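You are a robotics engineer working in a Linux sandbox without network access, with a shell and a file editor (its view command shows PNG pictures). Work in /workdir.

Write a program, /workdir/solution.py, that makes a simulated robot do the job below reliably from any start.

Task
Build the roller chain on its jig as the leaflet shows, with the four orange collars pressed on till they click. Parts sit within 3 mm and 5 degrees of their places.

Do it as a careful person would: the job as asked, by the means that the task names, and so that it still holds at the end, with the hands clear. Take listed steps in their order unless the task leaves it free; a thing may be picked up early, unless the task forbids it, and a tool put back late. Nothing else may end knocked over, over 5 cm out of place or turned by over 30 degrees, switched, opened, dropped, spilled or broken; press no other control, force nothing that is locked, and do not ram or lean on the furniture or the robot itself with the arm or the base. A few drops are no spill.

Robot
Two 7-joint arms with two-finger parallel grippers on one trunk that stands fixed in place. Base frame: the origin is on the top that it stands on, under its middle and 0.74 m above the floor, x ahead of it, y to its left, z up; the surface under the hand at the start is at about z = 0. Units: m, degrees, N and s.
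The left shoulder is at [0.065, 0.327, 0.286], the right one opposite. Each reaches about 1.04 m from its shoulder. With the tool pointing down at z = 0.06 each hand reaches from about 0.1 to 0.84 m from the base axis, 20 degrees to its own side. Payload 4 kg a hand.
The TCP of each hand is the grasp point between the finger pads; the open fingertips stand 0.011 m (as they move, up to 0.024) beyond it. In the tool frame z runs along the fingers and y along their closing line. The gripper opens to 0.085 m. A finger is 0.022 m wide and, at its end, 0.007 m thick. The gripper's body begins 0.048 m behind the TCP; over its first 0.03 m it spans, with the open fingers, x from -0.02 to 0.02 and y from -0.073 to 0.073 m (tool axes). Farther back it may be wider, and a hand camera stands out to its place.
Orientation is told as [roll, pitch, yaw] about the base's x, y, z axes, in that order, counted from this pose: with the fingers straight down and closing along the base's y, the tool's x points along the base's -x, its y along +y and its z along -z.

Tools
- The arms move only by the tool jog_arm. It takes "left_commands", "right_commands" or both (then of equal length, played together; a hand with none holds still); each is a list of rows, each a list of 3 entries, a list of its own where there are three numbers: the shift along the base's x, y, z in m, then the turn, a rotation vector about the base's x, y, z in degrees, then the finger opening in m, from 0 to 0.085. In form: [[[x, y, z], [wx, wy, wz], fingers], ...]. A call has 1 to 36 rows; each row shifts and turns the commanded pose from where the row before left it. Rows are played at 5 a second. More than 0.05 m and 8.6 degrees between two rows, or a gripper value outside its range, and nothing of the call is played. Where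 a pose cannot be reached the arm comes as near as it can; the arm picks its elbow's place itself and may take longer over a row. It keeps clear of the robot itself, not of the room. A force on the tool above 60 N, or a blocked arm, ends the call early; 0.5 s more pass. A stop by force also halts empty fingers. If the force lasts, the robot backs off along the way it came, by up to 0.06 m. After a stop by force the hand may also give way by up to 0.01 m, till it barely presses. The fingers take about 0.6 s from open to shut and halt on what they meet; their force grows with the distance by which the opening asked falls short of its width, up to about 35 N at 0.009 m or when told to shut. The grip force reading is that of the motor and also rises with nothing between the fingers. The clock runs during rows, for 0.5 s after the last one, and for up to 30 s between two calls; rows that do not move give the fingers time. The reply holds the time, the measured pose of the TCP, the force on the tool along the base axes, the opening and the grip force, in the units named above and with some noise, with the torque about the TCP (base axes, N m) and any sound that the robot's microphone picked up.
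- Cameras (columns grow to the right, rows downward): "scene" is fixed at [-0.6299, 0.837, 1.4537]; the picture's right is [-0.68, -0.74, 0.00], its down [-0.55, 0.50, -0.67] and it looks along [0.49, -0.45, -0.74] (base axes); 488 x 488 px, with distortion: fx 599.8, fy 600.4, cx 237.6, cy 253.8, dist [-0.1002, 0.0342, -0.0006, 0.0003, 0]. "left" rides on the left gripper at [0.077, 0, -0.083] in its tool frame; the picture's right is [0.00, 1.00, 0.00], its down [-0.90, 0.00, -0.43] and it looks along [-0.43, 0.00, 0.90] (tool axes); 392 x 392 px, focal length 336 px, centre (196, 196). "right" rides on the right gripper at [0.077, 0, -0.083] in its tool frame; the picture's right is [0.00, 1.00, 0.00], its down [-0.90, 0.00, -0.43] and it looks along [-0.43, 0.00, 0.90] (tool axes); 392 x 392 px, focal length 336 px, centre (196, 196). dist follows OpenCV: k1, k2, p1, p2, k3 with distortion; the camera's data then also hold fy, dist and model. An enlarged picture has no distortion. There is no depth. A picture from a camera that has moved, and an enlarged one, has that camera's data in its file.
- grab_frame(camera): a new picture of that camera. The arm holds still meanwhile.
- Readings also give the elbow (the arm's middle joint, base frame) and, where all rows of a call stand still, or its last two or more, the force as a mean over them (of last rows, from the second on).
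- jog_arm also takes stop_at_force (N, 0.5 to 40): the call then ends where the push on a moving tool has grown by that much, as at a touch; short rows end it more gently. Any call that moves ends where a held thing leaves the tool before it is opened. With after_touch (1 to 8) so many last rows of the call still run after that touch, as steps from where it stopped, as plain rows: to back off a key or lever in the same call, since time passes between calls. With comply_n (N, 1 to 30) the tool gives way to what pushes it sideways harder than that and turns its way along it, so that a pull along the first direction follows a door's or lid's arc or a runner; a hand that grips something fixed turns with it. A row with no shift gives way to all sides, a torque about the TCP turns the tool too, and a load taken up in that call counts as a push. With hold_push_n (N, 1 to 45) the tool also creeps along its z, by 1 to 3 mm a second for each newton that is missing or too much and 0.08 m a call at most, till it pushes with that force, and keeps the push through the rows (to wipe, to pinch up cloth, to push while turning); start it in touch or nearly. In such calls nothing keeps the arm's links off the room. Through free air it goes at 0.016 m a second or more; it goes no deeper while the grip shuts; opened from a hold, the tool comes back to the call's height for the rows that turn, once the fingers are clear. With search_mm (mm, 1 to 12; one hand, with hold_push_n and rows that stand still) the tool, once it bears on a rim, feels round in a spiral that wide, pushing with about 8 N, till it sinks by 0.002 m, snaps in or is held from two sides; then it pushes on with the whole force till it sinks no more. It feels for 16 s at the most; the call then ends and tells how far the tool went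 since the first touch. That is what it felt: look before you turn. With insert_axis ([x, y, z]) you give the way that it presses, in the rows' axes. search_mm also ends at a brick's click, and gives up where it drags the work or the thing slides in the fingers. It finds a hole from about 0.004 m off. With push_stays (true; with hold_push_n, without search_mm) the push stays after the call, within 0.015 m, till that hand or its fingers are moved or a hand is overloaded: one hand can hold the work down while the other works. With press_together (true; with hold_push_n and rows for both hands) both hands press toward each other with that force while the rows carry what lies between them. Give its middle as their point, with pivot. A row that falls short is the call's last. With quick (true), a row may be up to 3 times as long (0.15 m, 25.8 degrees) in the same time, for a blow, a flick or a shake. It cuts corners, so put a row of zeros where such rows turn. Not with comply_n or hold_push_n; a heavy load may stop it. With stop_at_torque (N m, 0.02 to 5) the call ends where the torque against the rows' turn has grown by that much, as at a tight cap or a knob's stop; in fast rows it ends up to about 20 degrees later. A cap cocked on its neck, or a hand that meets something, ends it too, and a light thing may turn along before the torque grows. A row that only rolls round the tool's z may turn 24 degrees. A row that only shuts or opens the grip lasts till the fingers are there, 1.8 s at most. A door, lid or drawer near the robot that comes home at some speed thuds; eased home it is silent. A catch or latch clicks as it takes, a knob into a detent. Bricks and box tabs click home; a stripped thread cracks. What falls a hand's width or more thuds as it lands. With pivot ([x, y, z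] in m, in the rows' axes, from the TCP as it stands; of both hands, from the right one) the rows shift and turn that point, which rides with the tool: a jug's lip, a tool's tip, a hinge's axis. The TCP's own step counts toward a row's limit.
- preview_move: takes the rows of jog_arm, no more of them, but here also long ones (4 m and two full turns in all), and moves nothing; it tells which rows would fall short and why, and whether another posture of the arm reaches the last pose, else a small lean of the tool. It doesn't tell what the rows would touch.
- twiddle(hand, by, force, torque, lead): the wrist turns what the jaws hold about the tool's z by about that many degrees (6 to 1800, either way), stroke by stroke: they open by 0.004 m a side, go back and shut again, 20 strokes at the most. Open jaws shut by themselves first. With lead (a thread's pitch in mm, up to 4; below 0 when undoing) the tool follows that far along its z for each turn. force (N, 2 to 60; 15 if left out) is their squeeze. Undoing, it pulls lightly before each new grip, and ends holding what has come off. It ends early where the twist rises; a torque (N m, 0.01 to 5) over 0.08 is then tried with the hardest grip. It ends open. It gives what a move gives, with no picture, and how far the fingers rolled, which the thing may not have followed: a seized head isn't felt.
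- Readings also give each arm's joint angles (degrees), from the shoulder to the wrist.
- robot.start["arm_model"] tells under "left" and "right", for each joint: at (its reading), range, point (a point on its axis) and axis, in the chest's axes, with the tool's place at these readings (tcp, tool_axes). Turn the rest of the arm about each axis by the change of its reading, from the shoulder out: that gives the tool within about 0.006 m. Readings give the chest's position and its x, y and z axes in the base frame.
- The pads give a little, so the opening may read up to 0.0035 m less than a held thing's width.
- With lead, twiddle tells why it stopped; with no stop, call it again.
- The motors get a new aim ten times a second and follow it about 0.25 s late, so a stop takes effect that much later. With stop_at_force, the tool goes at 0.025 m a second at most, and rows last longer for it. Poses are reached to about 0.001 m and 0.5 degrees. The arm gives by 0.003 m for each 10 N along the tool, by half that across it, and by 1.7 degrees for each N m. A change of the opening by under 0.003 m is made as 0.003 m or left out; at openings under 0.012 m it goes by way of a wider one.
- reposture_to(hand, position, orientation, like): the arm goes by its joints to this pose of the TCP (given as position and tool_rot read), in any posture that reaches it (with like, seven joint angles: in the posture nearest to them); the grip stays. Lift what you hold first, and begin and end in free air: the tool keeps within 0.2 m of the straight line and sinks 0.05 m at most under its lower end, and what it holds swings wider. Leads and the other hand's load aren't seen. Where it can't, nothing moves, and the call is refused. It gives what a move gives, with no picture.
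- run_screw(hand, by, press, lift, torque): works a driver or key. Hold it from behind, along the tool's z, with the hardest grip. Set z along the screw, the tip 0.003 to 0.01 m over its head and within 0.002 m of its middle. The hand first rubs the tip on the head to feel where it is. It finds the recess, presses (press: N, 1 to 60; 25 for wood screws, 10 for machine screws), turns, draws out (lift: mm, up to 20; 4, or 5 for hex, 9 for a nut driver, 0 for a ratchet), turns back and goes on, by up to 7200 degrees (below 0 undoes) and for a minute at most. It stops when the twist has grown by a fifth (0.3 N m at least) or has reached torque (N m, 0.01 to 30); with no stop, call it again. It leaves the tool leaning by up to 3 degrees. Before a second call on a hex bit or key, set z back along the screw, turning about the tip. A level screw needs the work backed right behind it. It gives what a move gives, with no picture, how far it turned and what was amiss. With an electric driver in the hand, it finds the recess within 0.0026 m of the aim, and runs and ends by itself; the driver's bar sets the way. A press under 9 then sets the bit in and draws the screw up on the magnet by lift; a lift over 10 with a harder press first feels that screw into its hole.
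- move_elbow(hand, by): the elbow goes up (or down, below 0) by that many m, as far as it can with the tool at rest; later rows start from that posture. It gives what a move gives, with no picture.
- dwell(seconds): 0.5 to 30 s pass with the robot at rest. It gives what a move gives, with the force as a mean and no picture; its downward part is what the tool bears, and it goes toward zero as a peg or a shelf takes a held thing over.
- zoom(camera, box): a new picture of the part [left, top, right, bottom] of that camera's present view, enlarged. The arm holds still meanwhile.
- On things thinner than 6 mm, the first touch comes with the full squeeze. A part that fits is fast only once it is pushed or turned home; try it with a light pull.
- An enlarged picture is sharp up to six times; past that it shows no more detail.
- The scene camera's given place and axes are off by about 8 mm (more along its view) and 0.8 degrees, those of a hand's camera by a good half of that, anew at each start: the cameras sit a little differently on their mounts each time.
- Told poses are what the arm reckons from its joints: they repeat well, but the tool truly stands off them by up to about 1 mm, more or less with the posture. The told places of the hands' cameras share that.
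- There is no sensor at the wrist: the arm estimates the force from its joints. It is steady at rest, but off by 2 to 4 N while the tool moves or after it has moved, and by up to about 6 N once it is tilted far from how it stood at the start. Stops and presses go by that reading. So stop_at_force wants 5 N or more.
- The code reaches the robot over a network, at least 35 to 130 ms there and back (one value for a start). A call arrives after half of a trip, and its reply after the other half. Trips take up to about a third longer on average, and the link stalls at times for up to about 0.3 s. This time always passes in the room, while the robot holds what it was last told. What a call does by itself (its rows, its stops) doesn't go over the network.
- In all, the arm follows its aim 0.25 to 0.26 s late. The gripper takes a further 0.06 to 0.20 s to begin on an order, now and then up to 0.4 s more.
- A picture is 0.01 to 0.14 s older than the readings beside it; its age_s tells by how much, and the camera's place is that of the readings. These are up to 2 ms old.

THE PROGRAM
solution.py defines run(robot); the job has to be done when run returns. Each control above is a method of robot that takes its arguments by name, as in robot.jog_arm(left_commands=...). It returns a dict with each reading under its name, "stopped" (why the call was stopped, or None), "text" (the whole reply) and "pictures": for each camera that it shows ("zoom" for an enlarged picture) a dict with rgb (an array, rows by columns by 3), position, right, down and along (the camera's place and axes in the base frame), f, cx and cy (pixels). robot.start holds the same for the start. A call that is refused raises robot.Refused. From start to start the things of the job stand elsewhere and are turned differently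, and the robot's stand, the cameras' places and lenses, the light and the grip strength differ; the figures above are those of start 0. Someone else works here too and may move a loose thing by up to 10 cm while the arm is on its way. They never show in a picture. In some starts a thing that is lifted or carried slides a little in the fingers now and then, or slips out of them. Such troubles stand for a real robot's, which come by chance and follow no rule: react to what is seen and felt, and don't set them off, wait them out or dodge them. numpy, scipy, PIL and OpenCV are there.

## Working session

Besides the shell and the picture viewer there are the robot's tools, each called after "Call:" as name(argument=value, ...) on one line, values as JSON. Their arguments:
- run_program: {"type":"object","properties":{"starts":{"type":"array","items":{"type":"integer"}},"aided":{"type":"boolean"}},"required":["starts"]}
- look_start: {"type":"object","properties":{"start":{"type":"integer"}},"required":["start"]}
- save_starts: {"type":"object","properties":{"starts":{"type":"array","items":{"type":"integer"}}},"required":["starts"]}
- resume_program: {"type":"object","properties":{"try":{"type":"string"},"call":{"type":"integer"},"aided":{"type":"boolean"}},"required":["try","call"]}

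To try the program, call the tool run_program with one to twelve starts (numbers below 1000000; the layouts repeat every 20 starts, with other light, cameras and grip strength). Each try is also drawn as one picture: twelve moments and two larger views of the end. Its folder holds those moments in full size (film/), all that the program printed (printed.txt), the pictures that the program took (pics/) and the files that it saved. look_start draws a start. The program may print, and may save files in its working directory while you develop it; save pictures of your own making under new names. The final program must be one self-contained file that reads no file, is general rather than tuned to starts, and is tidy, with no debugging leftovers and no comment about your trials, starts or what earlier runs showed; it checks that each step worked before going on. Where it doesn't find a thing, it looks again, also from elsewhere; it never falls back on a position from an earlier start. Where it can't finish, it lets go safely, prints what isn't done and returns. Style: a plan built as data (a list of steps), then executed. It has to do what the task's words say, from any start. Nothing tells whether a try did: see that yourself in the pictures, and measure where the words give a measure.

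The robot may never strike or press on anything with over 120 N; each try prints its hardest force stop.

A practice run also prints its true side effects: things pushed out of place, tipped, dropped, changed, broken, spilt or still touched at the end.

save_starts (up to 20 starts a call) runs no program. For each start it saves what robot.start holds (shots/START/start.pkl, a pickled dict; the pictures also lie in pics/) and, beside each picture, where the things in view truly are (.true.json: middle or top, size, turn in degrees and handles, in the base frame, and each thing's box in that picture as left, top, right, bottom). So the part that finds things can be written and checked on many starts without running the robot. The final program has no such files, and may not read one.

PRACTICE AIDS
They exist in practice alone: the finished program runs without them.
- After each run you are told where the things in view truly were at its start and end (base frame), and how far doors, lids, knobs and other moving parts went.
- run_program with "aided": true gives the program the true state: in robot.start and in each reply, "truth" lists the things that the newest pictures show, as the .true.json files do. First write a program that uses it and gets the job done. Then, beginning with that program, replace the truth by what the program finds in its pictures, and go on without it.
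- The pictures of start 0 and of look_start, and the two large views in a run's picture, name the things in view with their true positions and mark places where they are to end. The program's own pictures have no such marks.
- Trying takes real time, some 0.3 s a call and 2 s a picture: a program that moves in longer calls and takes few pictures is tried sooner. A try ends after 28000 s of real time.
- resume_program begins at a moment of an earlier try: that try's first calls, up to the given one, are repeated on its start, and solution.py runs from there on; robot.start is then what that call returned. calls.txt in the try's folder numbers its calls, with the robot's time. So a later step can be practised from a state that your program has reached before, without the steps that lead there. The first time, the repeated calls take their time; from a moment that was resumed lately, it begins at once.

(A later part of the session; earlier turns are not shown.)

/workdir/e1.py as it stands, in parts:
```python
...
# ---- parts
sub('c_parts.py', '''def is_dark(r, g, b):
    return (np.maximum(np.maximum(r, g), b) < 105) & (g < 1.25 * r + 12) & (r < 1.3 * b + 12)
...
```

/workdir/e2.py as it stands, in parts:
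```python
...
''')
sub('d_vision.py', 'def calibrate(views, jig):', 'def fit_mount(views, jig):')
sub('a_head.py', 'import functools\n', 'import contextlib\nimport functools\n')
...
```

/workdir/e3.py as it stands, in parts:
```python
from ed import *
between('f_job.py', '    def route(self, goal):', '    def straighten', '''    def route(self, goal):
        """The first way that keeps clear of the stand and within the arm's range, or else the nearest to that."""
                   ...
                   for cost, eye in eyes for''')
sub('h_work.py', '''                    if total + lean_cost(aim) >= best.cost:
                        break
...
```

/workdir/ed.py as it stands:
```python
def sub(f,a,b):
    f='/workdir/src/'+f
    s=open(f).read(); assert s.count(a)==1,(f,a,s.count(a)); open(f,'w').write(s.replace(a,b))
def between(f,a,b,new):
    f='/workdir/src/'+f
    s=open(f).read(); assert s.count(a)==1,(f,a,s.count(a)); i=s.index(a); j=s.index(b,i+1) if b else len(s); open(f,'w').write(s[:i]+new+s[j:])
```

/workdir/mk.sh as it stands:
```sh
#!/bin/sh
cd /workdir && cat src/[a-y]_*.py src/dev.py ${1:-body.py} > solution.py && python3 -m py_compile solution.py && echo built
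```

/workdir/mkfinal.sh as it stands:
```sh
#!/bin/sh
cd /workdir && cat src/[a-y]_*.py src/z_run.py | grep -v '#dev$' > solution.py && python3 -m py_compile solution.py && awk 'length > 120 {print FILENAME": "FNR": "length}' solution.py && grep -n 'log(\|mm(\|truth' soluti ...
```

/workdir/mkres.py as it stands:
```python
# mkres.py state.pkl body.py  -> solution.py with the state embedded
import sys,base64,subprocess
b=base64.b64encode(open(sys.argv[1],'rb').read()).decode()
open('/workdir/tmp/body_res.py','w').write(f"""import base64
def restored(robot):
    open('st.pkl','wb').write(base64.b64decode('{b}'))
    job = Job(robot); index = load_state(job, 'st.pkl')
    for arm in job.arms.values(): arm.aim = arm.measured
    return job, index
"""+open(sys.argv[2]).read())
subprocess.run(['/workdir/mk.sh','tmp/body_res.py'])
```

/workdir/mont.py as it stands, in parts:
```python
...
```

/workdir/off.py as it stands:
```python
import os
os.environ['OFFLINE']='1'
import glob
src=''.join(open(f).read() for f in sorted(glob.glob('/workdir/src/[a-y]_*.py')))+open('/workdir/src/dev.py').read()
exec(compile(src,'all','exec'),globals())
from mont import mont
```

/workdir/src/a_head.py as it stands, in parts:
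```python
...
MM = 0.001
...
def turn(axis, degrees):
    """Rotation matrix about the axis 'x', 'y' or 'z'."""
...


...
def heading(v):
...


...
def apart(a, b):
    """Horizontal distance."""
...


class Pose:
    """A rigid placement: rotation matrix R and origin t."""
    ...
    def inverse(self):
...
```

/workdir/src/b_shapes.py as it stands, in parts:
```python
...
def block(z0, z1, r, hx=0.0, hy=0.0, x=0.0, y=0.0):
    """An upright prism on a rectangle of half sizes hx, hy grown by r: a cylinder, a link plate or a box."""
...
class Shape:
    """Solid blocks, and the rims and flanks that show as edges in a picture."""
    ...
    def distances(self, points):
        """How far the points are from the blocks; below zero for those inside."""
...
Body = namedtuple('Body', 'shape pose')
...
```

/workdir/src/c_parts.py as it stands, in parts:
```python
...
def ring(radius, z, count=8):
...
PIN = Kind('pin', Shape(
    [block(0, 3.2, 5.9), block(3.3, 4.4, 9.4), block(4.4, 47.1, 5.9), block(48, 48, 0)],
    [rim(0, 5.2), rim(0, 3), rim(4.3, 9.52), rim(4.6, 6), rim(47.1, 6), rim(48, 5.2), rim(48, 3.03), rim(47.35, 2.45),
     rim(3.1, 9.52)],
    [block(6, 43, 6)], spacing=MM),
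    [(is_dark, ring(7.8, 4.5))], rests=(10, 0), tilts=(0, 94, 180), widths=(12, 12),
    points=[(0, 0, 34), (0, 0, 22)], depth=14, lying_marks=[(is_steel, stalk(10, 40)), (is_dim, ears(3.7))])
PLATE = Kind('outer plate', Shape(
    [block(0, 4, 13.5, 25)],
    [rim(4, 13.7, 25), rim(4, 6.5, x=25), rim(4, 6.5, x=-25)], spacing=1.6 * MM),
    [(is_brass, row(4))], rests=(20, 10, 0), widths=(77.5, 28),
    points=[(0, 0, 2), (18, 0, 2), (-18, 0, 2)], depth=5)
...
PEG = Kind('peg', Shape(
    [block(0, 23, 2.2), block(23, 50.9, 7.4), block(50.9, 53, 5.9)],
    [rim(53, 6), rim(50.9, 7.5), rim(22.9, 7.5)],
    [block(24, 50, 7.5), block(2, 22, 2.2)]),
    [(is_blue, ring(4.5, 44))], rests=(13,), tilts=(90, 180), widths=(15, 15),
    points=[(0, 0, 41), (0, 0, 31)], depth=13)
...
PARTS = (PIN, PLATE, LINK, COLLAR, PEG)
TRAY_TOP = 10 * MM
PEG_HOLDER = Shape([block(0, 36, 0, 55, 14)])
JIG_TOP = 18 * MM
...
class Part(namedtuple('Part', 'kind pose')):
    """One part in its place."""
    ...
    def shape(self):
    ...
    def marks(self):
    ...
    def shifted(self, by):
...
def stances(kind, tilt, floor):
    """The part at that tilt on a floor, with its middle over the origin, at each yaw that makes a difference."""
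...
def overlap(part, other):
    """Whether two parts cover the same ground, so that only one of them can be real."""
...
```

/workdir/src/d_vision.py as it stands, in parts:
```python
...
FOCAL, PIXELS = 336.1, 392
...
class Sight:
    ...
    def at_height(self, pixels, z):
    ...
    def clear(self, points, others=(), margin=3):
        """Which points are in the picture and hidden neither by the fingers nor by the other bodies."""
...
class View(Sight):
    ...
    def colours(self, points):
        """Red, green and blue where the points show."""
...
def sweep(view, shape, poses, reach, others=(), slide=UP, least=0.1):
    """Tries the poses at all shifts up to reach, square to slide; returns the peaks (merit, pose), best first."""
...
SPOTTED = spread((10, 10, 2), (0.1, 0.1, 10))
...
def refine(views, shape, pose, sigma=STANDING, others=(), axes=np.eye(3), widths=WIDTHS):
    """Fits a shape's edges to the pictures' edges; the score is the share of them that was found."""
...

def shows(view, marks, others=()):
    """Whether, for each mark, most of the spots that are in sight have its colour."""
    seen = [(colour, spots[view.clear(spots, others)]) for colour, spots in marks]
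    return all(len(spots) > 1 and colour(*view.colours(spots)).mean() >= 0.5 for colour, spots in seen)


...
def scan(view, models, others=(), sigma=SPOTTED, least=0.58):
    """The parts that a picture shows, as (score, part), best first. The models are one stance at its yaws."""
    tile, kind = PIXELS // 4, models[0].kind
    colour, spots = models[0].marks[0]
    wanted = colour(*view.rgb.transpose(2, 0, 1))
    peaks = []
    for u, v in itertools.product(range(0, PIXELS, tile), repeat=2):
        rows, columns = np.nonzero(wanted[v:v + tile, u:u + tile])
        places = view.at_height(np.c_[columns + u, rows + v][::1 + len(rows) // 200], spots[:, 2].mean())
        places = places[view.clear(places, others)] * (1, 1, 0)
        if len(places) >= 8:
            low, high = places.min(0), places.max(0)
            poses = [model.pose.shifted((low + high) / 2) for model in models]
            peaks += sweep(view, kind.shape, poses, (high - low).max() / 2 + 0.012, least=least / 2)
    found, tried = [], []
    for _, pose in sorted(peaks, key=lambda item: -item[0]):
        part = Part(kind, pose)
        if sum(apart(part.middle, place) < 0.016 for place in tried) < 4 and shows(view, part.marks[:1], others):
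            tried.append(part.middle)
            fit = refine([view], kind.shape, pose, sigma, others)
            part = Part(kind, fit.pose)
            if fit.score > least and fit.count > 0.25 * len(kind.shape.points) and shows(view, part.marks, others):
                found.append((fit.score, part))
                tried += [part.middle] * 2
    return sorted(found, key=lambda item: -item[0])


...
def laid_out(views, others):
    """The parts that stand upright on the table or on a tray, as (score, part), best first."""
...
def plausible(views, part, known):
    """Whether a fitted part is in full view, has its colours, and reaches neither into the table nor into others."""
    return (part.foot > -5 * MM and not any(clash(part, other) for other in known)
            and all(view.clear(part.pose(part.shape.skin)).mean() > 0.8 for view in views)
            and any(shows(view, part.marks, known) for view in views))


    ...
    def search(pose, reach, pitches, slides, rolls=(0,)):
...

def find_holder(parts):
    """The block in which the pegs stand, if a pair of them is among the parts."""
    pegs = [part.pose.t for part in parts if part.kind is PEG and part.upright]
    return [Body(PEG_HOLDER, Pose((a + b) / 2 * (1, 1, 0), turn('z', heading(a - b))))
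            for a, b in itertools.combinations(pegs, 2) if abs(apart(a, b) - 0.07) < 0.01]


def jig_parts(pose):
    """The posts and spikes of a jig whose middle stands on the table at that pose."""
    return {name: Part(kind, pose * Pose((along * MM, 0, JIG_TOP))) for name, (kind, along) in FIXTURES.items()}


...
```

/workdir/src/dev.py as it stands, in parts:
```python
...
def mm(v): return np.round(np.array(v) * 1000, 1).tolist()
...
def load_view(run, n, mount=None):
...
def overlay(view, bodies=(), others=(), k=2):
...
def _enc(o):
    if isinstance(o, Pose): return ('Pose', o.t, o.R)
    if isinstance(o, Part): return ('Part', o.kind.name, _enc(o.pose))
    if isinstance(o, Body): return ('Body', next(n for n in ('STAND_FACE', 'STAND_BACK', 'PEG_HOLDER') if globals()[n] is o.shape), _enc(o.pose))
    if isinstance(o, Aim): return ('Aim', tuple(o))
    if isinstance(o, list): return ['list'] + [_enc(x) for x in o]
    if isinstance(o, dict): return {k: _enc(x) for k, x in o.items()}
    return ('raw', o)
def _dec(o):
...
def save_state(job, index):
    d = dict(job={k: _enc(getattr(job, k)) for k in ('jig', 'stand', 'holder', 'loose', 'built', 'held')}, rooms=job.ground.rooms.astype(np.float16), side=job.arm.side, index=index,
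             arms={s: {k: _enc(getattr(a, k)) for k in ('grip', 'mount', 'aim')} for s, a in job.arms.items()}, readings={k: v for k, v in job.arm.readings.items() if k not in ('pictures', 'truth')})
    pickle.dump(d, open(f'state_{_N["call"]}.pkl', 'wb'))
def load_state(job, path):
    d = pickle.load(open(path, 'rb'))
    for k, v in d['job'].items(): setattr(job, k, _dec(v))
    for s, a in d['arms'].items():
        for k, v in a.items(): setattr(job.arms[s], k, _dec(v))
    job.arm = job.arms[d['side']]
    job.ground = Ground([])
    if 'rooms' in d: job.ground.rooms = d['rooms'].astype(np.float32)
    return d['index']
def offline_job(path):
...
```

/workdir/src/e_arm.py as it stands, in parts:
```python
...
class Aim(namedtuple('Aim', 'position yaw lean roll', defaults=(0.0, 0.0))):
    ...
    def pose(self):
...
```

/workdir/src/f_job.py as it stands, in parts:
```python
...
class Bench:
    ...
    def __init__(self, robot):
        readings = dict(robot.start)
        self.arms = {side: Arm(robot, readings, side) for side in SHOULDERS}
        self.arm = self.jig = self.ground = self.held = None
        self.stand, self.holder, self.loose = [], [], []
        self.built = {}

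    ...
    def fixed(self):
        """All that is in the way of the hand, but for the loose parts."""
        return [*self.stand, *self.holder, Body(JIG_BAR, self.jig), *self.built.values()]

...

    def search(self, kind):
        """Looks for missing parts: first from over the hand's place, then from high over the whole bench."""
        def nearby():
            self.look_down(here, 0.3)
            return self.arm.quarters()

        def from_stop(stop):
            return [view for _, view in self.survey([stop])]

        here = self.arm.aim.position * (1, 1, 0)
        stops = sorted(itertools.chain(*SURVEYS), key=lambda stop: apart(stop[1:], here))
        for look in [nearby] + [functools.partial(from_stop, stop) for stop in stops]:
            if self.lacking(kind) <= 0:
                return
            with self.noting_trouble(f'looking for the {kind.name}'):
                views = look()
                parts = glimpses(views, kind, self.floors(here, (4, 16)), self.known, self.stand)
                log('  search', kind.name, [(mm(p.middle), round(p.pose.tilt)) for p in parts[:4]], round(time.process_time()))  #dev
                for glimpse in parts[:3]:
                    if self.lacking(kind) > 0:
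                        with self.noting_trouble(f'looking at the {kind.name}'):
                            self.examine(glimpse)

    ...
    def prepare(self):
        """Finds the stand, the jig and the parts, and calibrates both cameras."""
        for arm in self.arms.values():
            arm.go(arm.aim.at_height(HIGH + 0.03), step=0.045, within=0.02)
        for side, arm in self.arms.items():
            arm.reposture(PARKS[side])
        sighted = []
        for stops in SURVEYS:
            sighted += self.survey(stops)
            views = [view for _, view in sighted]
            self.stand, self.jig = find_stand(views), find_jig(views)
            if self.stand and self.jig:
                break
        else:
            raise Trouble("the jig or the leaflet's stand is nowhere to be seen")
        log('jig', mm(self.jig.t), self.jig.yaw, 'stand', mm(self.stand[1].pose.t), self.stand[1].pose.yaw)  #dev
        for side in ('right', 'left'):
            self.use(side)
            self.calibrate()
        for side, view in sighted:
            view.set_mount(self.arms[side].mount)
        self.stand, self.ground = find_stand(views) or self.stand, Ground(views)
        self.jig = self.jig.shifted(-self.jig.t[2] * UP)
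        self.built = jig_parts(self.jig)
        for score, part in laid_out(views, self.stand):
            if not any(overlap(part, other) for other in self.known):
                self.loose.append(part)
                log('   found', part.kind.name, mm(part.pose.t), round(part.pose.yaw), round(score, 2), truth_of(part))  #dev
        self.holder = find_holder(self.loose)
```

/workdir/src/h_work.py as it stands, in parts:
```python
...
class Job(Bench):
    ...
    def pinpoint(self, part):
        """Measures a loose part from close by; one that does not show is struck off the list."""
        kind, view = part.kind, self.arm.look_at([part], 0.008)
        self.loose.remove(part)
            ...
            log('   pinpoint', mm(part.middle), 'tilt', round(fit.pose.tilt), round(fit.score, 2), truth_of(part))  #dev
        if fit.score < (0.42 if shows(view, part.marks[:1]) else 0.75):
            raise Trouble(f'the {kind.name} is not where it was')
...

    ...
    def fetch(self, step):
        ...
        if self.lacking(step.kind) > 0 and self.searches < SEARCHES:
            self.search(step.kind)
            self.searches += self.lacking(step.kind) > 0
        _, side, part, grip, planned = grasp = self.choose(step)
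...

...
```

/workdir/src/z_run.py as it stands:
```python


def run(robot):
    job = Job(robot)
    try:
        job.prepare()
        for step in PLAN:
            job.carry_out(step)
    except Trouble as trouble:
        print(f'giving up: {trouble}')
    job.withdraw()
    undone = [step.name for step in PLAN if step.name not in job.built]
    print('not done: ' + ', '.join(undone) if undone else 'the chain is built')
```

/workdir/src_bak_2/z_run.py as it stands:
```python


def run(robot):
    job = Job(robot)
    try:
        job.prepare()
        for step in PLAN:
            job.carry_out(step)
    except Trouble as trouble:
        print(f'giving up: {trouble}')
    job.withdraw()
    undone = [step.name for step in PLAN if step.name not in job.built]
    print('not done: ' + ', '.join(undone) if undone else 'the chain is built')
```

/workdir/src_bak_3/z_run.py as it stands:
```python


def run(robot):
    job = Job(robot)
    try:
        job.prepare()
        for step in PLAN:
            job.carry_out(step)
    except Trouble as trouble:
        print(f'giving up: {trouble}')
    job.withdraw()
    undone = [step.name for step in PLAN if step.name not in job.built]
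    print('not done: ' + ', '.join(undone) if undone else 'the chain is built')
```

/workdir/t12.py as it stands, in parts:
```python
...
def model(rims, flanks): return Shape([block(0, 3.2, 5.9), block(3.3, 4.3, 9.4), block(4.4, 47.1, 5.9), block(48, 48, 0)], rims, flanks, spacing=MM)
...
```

```bash
cd /workdir; python3 - <<'EOF'
from ed import *
sub('d_vision.py', '''def shows(view, marks, others=()):
    """Whether, for each mark, most of the spots that are in sight have its colour."""
    seen = [(colour, spots[view.clear(spots, others)]) for colour, spots in marks]
    return all(len(spots) > 1 and colour(*view.colours(spots)).mean() >= 0.5 for colour, spots in seen)
''', '''def shows(view, part, others=(), count=None):
    """Whether, for each of the part's marks or the first so many, most of the spots in sight have its colour."""
    for colour, spots in part.marks[:count]:
        sunk = part.shape.distances(part.pose.inverse()(spots)) < 0.05 * MM
        spots = spots[view.clear(spots, others) & (sunk | view.clear(spots, [part]))]
        if len(spots) < 2 or colour(*view.colours(spots)).mean() < 0.5:
            return False
    return True
''')
sub('d_vision.py', "shows(view, part.marks[:1], others)", "shows(view, part, others, 1)")
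sub('d_vision.py', "shows(view, part.marks, others)", "shows(view, part, others)")
sub('d_vision.py', "shows(view, part.marks, known)", "shows(view, part, known)")
sub('h_work.py', "shows(view, part.marks[:1])", "shows(view, part, count=1)")
between('d_vision.py', 'def find_holder(', 'def jig_parts(', '''def find_holders(parts):
    """The blocks that hold the parts as they are laid out: a spacer under each plate, and one block for the pegs."""
    pegs = [part.pose.t for part in parts if part.kind is PEG]
    spacers = [Body(SPACER, part.pose) for part in parts if part.kind is PLATE and part.foot > TRAY_TOP + 5 * MM]
    return spacers + [Body(PEG_HOLDER, Pose((a + b) / 2 * (1, 1, 0), turn('z', heading(a - b))))
                      for a, b in itertools.combinations(pegs, 2) if abs(apart(a, b) - 0.07) < 0.01]


''')
sub('c_parts.py', "PEG_HOLDER = Shape(", "SPACER = Shape([block(-12, 0, 0, 17, 8)])\nPEG_HOLDER = Shape(")
sub('f_job.py', "self.stand, self.holder, self.loose = [], [], []", "self.stand, self.holders, self.loose = [], [], []")
sub('f_job.py', "*self.holder, Body", "*self.holders, Body")
sub('f_job.py', "        self.holder = find_holder(self.loose)\n", """        self.holders = find_holders(self.loose)
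        for kind in PARTS:
            places = [part.middle for part in self.loose if part.kind is kind]
            self.search(kind, np.mean(places or [self.jig.t], axis=0))
""")
sub('f_job.py', '''    def search(self, kind):
        """Looks for missing parts: first from over the hand's place, then from high over the whole bench."""
''', '''    def search(self, kind, place):
        """Looks for missing parts: first from over their likeliest place, then from high over the whole bench."""
''')
sub('f_job.py', "here = self.arm.aim.position * (1, 1, 0)", "here = place * (1, 1, 0)")
sub('h_work.py', "self.search(step.kind)\n", "self.search(step.kind, self.arm.aim.position)\n")
sub('dev.py', "'PEG_HOLDER')", "'PEG_HOLDER', 'SPACER')")
sub('dev.py', "('jig', 'stand', 'holder',", "('jig', 'stand', 'holders',")
sub('dev.py', "setattr(job, k, _dec(v))\n    for s, a", "setattr(job, k + 's' * (k == 'holder'), _dec(v))\n    for s, a")
EOF
grep -n "holder" mkres.py; cat > t28.py <<'EOF'
from off import *
import sys, glob, re
for run in sys.argv[1:]:
    st=min(glob.glob(run+'/state_*.pkl'),key=lambda s:int(re.findall(r'state_(\d+)',s)[0]))
    job, idx = offline_job(st)
    views=[load_view(run,n,job.arms['right' if n<8 else 'left'].mount) for n in range(16)]
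    loose=[]; t=time.time(); found=laid_out(views,job.stand); cnt={}
    for s,p in found:
        if not any(overlap(p,o) for o in loose+list(job.built.values())): loose.append(p); cnt[len(loose)-1]=[s]
        else:
            for i,o in enumerate(loose):
                if o.kind is p.kind and overlap(p,o): cnt[i].append(s)
    print(run,[sum(p.kind is k for p in loose) for k in PARTS],'pin views',[len(cnt[i]) for i,p in enumerate(loose) if p.kind is PIN],'min',round(min(c[0] for c in cnt.values()),2),round(time.time()-t),flush=True)
EOF
(python3 t28.py runs/022_start4[0-9] > tmp/s1.txt &) ; timeout 560 python3 t28.py runs/020_* > tmp/s2.txt; cat tmp/s1.txt tmp/s2.txt
```

```text
runs/022_start40 [3, 4, 3, 4, 2] pin views [1, 2, 2] min 0.7 52
runs/022_start41 [4, 4, 3, 4, 2] pin views [2, 1, 2, 1] min 0.73 55
runs/022_start42 [4, 4, 3, 4, 2] pin views [5, 2, 5, 2] min 0.71 59
runs/022_start43 [4, 4, 3, 4, 2] pin views [2, 6, 2, 3] min 0.75 52
runs/022_start44 [4, 4, 3, 4, 2] pin views [2, 5, 4, 4] min 0.72 57
runs/022_start45 [4, 4, 3, 4, 2] pin views [2, 1, 1, 1] min 0.74 55
runs/022_start46 [4, 4, 3, 4, 2] pin views [2, 1, 2, 2] min 0.73 57
runs/022_start47 [4, 4, 3, 4, 2] pin views [2, 5, 3, 6] min 0.78 54
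runs/022_start48 [4, 4, 3, 4, 2] pin views [3, 1, 3, 2] min 0.73 52
runs/020_start16 [4, 4, 3, 4, 2] pin views [4, 3, 3, 2] min 0.74 50
runs/020_start17 [4, 4, 3, 4, 2] pin views [3, 5, 5, 6] min 0.74 58
runs/020_start18 [4, 4, 3, 4, 2] pin views [4, 4, 2, 4] min 0.67 53
runs/020_start21 [4, 4, 3, 4, 2] pin views [2, 2, 1, 2] min 0.75 57
runs/020_start23 [4, 4, 3, 4, 2] pin views [6, 3, 2, 4] min 0.73 52
runs/020_start26 [4, 4, 3, 4, 2] pin views [3, 2, 2, 2] min 0.65 52
runs/020_start28 [4, 4, 3, 4, 2] pin views [4, 2, 2, 1] min 0.67 56
runs/020_start30 [4, 4, 3, 4, 2] pin views [4, 5, 3, 4] min 0.72 58
runs/020_start33 [4, 4, 3, 4, 2] pin views [2, 4, 6, 2] min 0.76 54
runs/020_start39 [4, 4, 3, 4, 2] pin views [2, 2, 1, 1] min 0.7 52
```

```bash
cd /workdir; for i in 40 41 42 43 44 45 46 47 48 49; do echo "== $i: $(grep -o 'grasp [0-9.]* [a-z]' runs/022_start$i/log.txt | sed 's/grasp //; s/\.[0-9] //' | tr '\n' ' ')  clearing: $(grep -c clearing runs/022_start$i/log.txt) cpu: $(grep STEP runs/022_start$i/log.txt | awk '{printf "%d ", $NF-p; p=$NF}')"; done
```

```text
== 40: 8l 4l 3l 2l 13l 23r 2r 1r 9l 46r 49r 8l 6l 7l 7l 3l 3l   clearing: 0 cpu: 62 1183 3 2 2 3 11 2 2 3 61 76 6 7 6 7 4 
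== 41: 11l 13l 14l 12l 17r 33l 7r 29r 21l 17l 18l 18l 18r 30l 9l 11l 12l 11l 7l 9l   clearing: 1 cpu: 65 4 5 4 3 3 8 3 16 71 5 8 4 5 4 4 3 
== 42: 15l 11l 9l 11l 18r 10r 29r 3r 2r 23r 31r 33r 15l 8l 11l 19l 23l 11l 4l   clearing: 0 cpu: 71 4 4 4 9 5 3 6 3 1 10 89 6 5 73 42 10 
== 43: 10l 12l 13l 13l 16l 34r 0r 3r 6r 52r 73r 6r 15r 30l 29l 3l 4l   clearing: 0 cpu: 63 5 10 19 23 5 18 2 3 2 85 95 8 19 57 56 4 
== 44: 3l 5l 7r 12l 27l 42r 2r 7l 12r 41r 54r 9r 12l 13l 19l 2l 3l   clearing: 0 cpu: 68 5 5 6 8 13 49 3 4 4 65 83 10 15 16 26 3 
== 45: 13l 14l 13l 10l 29l 17r 21l 18l 32r 35r 4r 29l 18r 14l 12l 12l 10l 9l 7l   clearing: 0 cpu: 63 252 4 5 4 10 4 122 41 3 13 4 4 4 4 5 4 
== 46: 13l 14l 13l 11l 30l 16r 20l 31r 5r 30l 20r 14l 12l 11l 13l 9l 7l   clearing: 0 cpu: 62 4 3 6 4 12 4 6 7 2 8 5 4 4 5 7 4 
== 47: 3l 3l 3l 4l 24l 19l 38l 4l 5r 3r 37r 60r 6r 14l 12l 12l 2l 2l   clearing: 0 cpu: 60 3 3 3 11 33 15 4 3 4 68 88 9 17 17 16 2 
== 48: 12l 14l 14l 142l 15l 13l 15r 32l 7r 31r 21l 19r 57l 115l 26l 30l 41l 44l 9l 11l 12l 12l 7l 8l   clearing: 1 cpu: 59 4 5 169 3 3 9 4 15 5 79 49 5 4 4 4 4 
== 49: 6l 7l 7l 8l 27l 29r 32l 3l 5r 4r 11r 41r 54r 6r 8r 22l 21l 2l 2l   clearing: 0 cpu: 64 4 5 5 4 32 15 2 40 3 63 86 8 11 37 35 3 
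```

```bash
cd /workdir; cat > t27.py <<'EOF'
from off import *
run='runs/022_start40'
job, idx = offline_job(run+'/state_77.pkl')
def dbg(view, models, others=(), sigma=SPOTTED, least=0.58):
    tile, kind = PIXELS // 4, models[0].kind
    colour, spots = models[0].marks[0]
    wanted = colour(*view.rgb.transpose(2, 0, 1))
    peaks = []
    for u, v in itertools.product(range(0, PIXELS, tile), repeat=2):
        rows, columns = np.nonzero(wanted[v:v + tile, u:u + tile])
        places = view.at_height(np.c_[columns + u, rows + v][::1 + len(rows) // 200], spots[:, 2].mean())
        places = places[view.clear(places, others)] * (1, 1, 0)
        if len(places) >= 8:
            low, high = places.min(0), places.max(0)
            poses = [model.pose.shifted((low + high) / 2) for model in models]
            peaks += sweep(view, kind.shape, poses, (high - low).max() / 2 + 0.012, least=least / 2)
            print(' tile',u,v,len(places))
    for m, pose in sorted(peaks, key=lambda item: -item[0])[:12]:
        part=Part(kind,pose); fit = refine([view], kind.shape, pose, sigma, others)
        col,spots=Part(kind,fit.pose).marks[0]
        print(round(m,2),mm(pose.t),shows(view,part,others,1),round(fit.score,2),mm(fit.pose.t),shows(view,Part(kind,fit.pose),others),col(*view.colours(spots)).astype(int),view.clear(spots,[Part(kind,fit.pose)]).astype(int))
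for n in (10,15):
    v=load_view(run,n,job.arms['left'].mount)
    dbg(v,stances(PIN,0,0.01))
EOF
python3 t27.py; grep "found\|search" runs/022_start45/log.txt | head -22 | cut -c1-150
```

```text
 tile 0 294 154
 tile 98 0 121
 tile 98 98 107
 tile 98 196 121
 tile 98 294 153
 tile 196 0 112
 tile 196 98 100
 tile 196 196 95
 tile 196 294 40
 tile 294 0 149
 tile 294 294 129
0.77 [403.7, 509.9, 10.0] True 0.77 [404.6, 512.1, 5.3] True [0 0 0 0 1 1 1 1] [1 0 0 1 1 1 1 1]
0.74 [417.2, 353.8, 10.0] False 0.82 [419.4, 355.4, 2.2] True [0 0 0 1 1 1 1 0] [0 0 1 1 1 1 1 1]
0.6 [408.1, 458.1, 10.0] True 0.75 [409.9, 461.0, 1.8] True [0 0 0 0 1 1 1 1] [1 0 0 1 1 1 1 1]
0.6 [418.4, 356.4, 10.0] False 0.78 [419.1, 355.2, 4.1] True [0 0 0 1 1 1 1 0] [0 0 1 1 1 1 1 1]
0.57 [412.5, 407.8, 10.0] False 0.75 [414.7, 408.3, 1.8] True [0 0 0 0 1 1 1 1] [1 0 0 1 1 1 1 1]
0.56 [412.9, 404.9, 10.0] False 0.77 [414.9, 408.6, 0.4] True [0 0 0 0 1 1 1 1] [1 0 0 1 1 1 1 1]
0.43 [472.5, 477.9, 10.0] False 0.29 [475.1, 480.2, 6.2] False [1 0 0 1 0 0 0 0] [1 0 0 1 1 1 1 1]
0.36 [364.9, 348.7, 10.0] False 0.24 [365.3, 348.4, 11.2] False [0 0 0 0 0 0 0 0] [1 0 0 1 1 1 1 1]
0.36 [539.1, 533.5, 10.0] False 0.35 [539.1, 533.9, 8.9] False [0 0 0 0 0 0 0 0] [0 0 0 1 1 1 1 1]
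0.36 [471.3, 476.2, 10.0] False 0.31 [470.2, 474.5, 13.1] False [1 0 0 0 0 0 0 0] [1 0 0 1 1 1 1 1]
0.32 [475.7, 403.3, 10.0] False 0.21 [473.7, 401.6, 14.2] False [1 0 1 0 0 0 0 0] [0 0 1 1 1 1 1 1]
0.32 [361.0, 404.6, 10.0] False 0.16 [360.6, 403.9, 12.0] False [0 0 0 0 0 0 0 0] [1 0 0 1 1 1 1 1]
 tile 0 98 98
 tile 98 98 195
 tile 98 196 161
 tile 98 294 122
 tile 196 98 15
 tile 196 196 9
 tile 196 294 68
 tile 294 0 195
 tile 294 98 72
0.74 [404.2, 508.9, 10.0] True 0.8 [405.4, 507.7, 2.2] True [0 0 1 1 1 1 0 0] [1 1 1 1 1 1 0 0]
0.71 [412.8, 406.5, 10.0] True 0.81 [414.4, 402.7, 3.5] True [0 1 1 1 1 0 0 0] [1 1 1 1 1 1 0 0]
0.66 [408.5, 457.6, 10.0] True 0.76 [409.8, 455.2, 3.1] True [0 1 1 1 1 1 0 0] [1 1 1 1 1 1 0 0]
0.54 [474.9, 463.4, 10.0] True 0.46 [475.0, 463.0, 10.8] True [1 1 1 1 0 0 0 1] [0 0 1 1 1 1 0 0]
0.47 [349.9, 510.3, 10.0] False 0.35 [350.3, 508.8, 4.0] False [0 0 0 0 0 0 0 0] [1 1 1 1 1 1 0 0]
0.43 [417.2, 355.6, 10.0] False 0.91 [419.5, 348.9, 1.1] True [0 1 1 1 1 0 0 0] [1 1 1 1 1 1 0 0]
0.34 [481.8, 389.8, 10.0] True 0.29 [481.0, 389.6, 11.0] True [1 1 1 1 0 0 0 0] [1 1 1 1 1 1 0 0]
0.32 [352.1, 508.3, 10.0] False 0.35 [351.5, 508.6, 8.8] False [0 0 0 0 0 0 0 0] [1 1 1 1 1 1 0 0]
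0.31 [565.0, 531.5, 10.0] False 0.29 [564.2, 531.5, 11.4] False [0 0 0 0 0 0 0 0] [0 1 1 1 1 1 1 0]
0.3 [492.3, 376.2, 10.0] False 0.21 [493.8, 374.9, 7.1] False [0 0 0 0 0 0 0 0] [1 1 1 1 1 1 0 0]
[c63   v32   110.4]    found outer plate [292.1, -30.5, 19.0] 108 0.96 
[c63   v32   110.4]    found outer plate [256.6, 75.8, 19.0] 109 0.95 
[c63   v32   110.4]    found outer plate [235.2, -49.5, 19.0] 108 0.95 
[c63   v32   110.4]    found outer plate [199.7, 56.8, 19.0] 109 0.95 
[c63   v32   110.4]    found pin [270.7, 605.5, 9.5] 0 0.87 
[c63   v32   110.4]    found inner link [386.0, -102.5, -0.2] 60 0.83 
[c63   v32   110.4]    found inner link [389.7, 86.1, -0.2] 77 0.83 
[c63   v32   110.4]    found collar [197.5, 625.1, 9.7] 0 0.82 
[c63   v32   110.4]    found collar [222.4, 579.4, 9.5] 0 0.81 
[c63   v32   110.4]    found peg [269.9, 733.9, 12.6] 0 0.81 
[c63   v32   110.4]    found peg [303.3, 672.0, 12.8] 0 0.8 
[c63   v32   110.4]    found pin [245.9, 651.4, 9.8] 0 0.8 
[c63   v32   110.4]    found inner link [534.5, 43.5, -0.4] 120 0.79 
[c63   v32   110.4]    found collar [147.6, 716.8, 9.9] 0 0.78 
[c63   v32   110.4]    found collar [172.5, 670.9, 9.9] 0 0.77 
[c63   v32   110.4]    found pin [196.4, 743.2, 9.8] 0 0.74 
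[c68   v36   143.2]   search pin [([410.6, 486.0, 56.3], 93)] 151
[c77   v42   213.4]   search pin [([221.3, 698.2, 27.9], 7), ([223.6, 676.4, 74.1], 5), ([268.1, 215.8, 72.7], 4), ([269.4, 200.5, 44.4], 4)] 299
[c207  v86   499.5]   search inner link [([349.6, 284.4, 21.7], 3), ([366.9, 289.1, 22.1], 3), ([328.7, 306.7, 17.9], 4), ([372.3, 325.8, 25.4], 2)] 4
[c246  v100  611.2]   search inner link [([534.6, 45.5, 16.4], 1), ([519.9, 39.6, 24.4], 5), ([544.5, 58.2, 19.8], 1)] 486
```

```bash
cd /workdir; python3 - <<'EOF'
from ed import *
sub('c_parts.py', "[(is_dark, ring(7.8, 4.5))]", "[(is_dim, ring(7.8, 4.5))]")
EOF
(python3 t28.py runs/022_start4[0-8] > tmp/s1.txt &) ; timeout 560 python3 t28.py runs/020_start{16,18,21,23,26,28,33,39} runs/022_start49 > tmp/s2.txt; sleep 10; cat tmp/s1.txt tmp/s2.txt
```

```text
runs/022_start40 [4, 4, 3, 4, 2] pin views [2, 4, 2, 2] min 0.7 51
runs/022_start41 [4, 4, 3, 4, 2] pin views [2, 1, 1, 1] min 0.73 55
runs/022_start42 [4, 4, 3, 4, 2] pin views [4, 2, 5, 3] min 0.71 57
runs/022_start43 [4, 4, 3, 4, 2] pin views [2, 6, 2, 3] min 0.75 49
runs/022_start44 [4, 4, 3, 4, 2] pin views [2, 6, 4, 2] min 0.72 43
runs/022_start45 [3, 4, 3, 4, 2] pin views [2, 1, 1] min 0.74 45
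runs/022_start46 [4, 4, 3, 4, 2] pin views [2, 1, 2, 2] min 0.73 44
runs/022_start47 [4, 4, 3, 4, 2] pin views [2, 5, 3, 5] min 0.78 41
runs/022_start48 [4, 4, 3, 4, 2] pin views [3, 1, 2, 2] min 0.73 43
runs/020_start16 [4, 4, 3, 4, 2] pin views [5, 3, 3, 2] min 0.74 49
runs/020_start18 [4, 4, 3, 4, 2] pin views [4, 4, 3, 4] min 0.67 54
runs/020_start21 [4, 4, 3, 4, 2] pin views [1, 2, 2, 1] min 0.75 54
runs/020_start23 [4, 4, 3, 4, 2] pin views [7, 3, 2, 4] min 0.73 49
runs/020_start26 [4, 4, 3, 4, 2] pin views [2, 1, 2, 3] min 0.65 38
runs/020_start28 [4, 4, 3, 4, 2] pin views [4, 1, 2, 2] min 0.67 43
runs/020_start33 [4, 4, 3, 4, 2] pin views [2, 6, 5, 2] min 0.76 46
runs/020_start39 [4, 4, 3, 4, 2] pin views [2, 3, 1, 2] min 0.7 46
runs/022_start49 [4, 4, 3, 4, 2] pin views [6, 6, 5, 6] min 0.76 42
```

```bash
cd /workdir; sed -i "s/022_start40/022_start45/; s/state_77/state_63/; s/for n in (10,15):/for n in (12,13,14,15):/; s/            print(' tile.*/            pass/; s/\[:12\]/[:7]/" t27.py; cat >> t27.py <<'EOF'
from PIL import Image
Image.fromarray(np.hstack([overlay(load_view(run,n),k=1) for n in range(12,16)])).save('tmp/b.png')
EOF
python3 t27.py
```

```text
0.75 [270.8, 605.3, 10.0] True 0.86 [270.2, 605.6, 5.8] True [1 1 1 0 1 0 1 1] [1 1 1 0 0 0 1 1]
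0.61 [222.6, 698.4, 10.0] True 0.78 [220.2, 698.2, 5.6] True [1 1 1 0 0 1 1 1] [1 1 0 0 0 1 1 1]
0.61 [196.7, 742.5, 10.0] True 0.74 [196.0, 743.6, 8.5] True [1 1 1 0 1 1 1 1] [1 1 0 0 0 1 1 1]
0.53 [301.7, 676.7, 10.0] True 0.36 [301.3, 677.7, 10.1] True [1 1 0 0 0 0 1 1] [1 1 0 0 1 1 1 1]
0.52 [223.4, 695.2, 10.0] True 0.38 [221.1, 697.4, 1.7] True [1 1 1 0 0 1 1 1] [1 1 0 0 0 1 1 1]
0.51 [218.8, 698.4, 10.0] True 0.34 [218.5, 699.3, 6.8] True [1 1 0 0 0 1 1 1] [1 1 0 0 0 1 1 1]
0.49 [244.8, 649.6, 10.0] True 0.33 [244.6, 649.6, 8.0] True [1 1 0 1 0 0 1 1] [1 1 1 0 0 1 1 1]
0.8 [270.9, 605.1, 10.0] True 0.87 [270.2, 605.5, 5.5] True [1 1 1 0 1 0 1 1] [1 1 1 0 0 0 1 1]
0.45 [227.6, 581.6, 10.0] False 0.22 [226.9, 581.9, 7.5] False [0 0 0 0 0 1 0 0] [1 1 1 1 0 0 1 1]
0.39 [271.4, 450.2, 10.0] True 0.36 [270.7, 448.9, 6.0] True [1 1 1 1 0 1 1 0] [1 1 1 1 1 0 0 1]
0.38 [228.5, 579.1, 10.0] False 0.3 [227.0, 578.7, 5.0] False [0 0 0 0 1 0 0 0] [1 1 1 1 0 0 1 1]
0.33 [219.4, 580.9, 10.0] False 0.17 [219.6, 580.9, 11.1] False [0 0 0 0 0 0 0 0] [1 1 1 1 0 0 1 1]
0.33 [219.4, 576.7, 10.0] False 0.15 [219.6, 577.2, 11.2] False [0 0 0 0 0 0 0 0] [1 1 1 1 0 0 1 1]
0.33 [195.0, 624.3, 10.0] False 0.37 [197.4, 625.0, 13.9] False [0 0 0 0 0 0 0 0] [1 1 1 0 0 1 1 1]
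0.52 [301.8, 676.7, 10.0] True 0.36 [301.3, 677.9, 8.8] True [1 1 0 0 0 1 1 1] [1 1 0 0 1 1 1 1]
0.31 [351.1, 620.0, 10.0] False 0.23 [352.1, 619.8, 11.9] False [1 1 0 0 0 0 1 1] [0 0 0 1 1 1 1 1]
```

View /workdir/tmp/b.png

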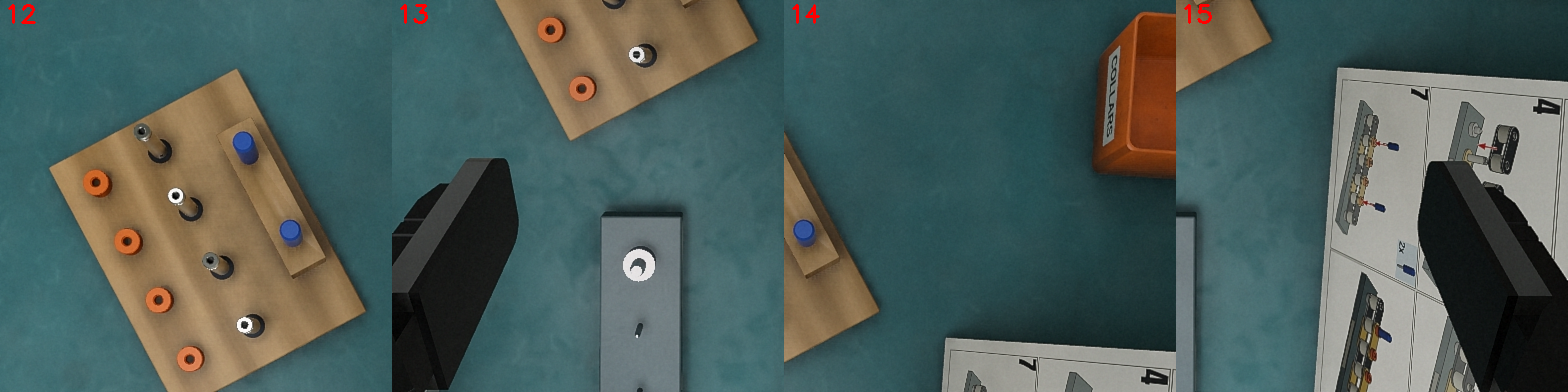

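```bash
cd /workdir; python3 - <<'EOF'
from ed import *
sub('d_vision.py', """            tried.append(part.middle)
            fit = refine([view], kind.shape, pose, sigma, others)
""", """            tried.append(part.middle)
            centred = sweep(view, kind.shape, [pose], 0.005, others)
            fit = refine([view], kind.shape, centred[0][1] if centred else pose, sigma, others)
""")
EOF
(python3 t28.py runs/022_start4[0-8] > tmp/s1.txt &) ; timeout 560 python3 t28.py runs/020_start{16,18,21,23,26,28,33,39} runs/022_start49 > tmp/s2.txt; sleep 10; cat tmp/s1.txt tmp/s2.txt
```

```text
runs/022_start40 [4, 4, 3, 4, 2] pin views [2, 4, 2, 2] min 0.7 40
runs/022_start41 [4, 4, 3, 4, 2] pin views [2, 2, 2, 1] min 0.73 45
runs/022_start42 [4, 4, 3, 4, 2] pin views [5, 2, 6, 3] min 0.71 48
runs/022_start43 [4, 4, 3, 4, 2] pin views [2, 6, 2, 3] min 0.75 39
runs/022_start44 [4, 4, 3, 4, 2] pin views [2, 7, 4, 7] min 0.71 44
runs/022_start45 [4, 4, 3, 4, 2] pin views [2, 2, 1, 1] min 0.75 39
runs/022_start46 [4, 4, 3, 4, 2] pin views [3, 1, 4, 2] min 0.73 39
runs/022_start47 [4, 4, 3, 4, 2] pin views [2, 6, 3, 6] min 0.78 38
runs/020_start16 [4, 4, 3, 4, 2] pin views [7, 3, 3, 2] min 0.74 38
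runs/020_start18 [4, 4, 3, 4, 2] pin views [4, 4, 3, 4] min 0.67 44
runs/020_start21 [4, 4, 3, 4, 2] pin views [2, 2, 2, 1] min 0.76 44
runs/020_start23 [4, 4, 3, 4, 2] pin views [7, 4, 2, 4] min 0.73 40
runs/020_start26 [4, 4, 3, 4, 2] pin views [3, 2, 3, 2] min 0.65 36
runs/020_start28 [4, 4, 3, 4, 2] pin views [4, 2, 1, 2] min 0.67 38
runs/020_start33 [4, 4, 3, 4, 2] pin views [2, 7, 5, 2] min 0.76 39
runs/020_start39 [4, 4, 3, 4, 2] pin views [3, 3, 2, 2] min 0.7 40
runs/022_start49 [4, 4, 3, 4, 2] pin views [6, 6, 5, 6] min 0.76 40
```

```bash
cd /workdir; ./mkfinal.sh; ./mk.sh; tail -1 solution.py
```

```text
1917 solution.py
built final
built
SEED, DROPS = 0, 0
```

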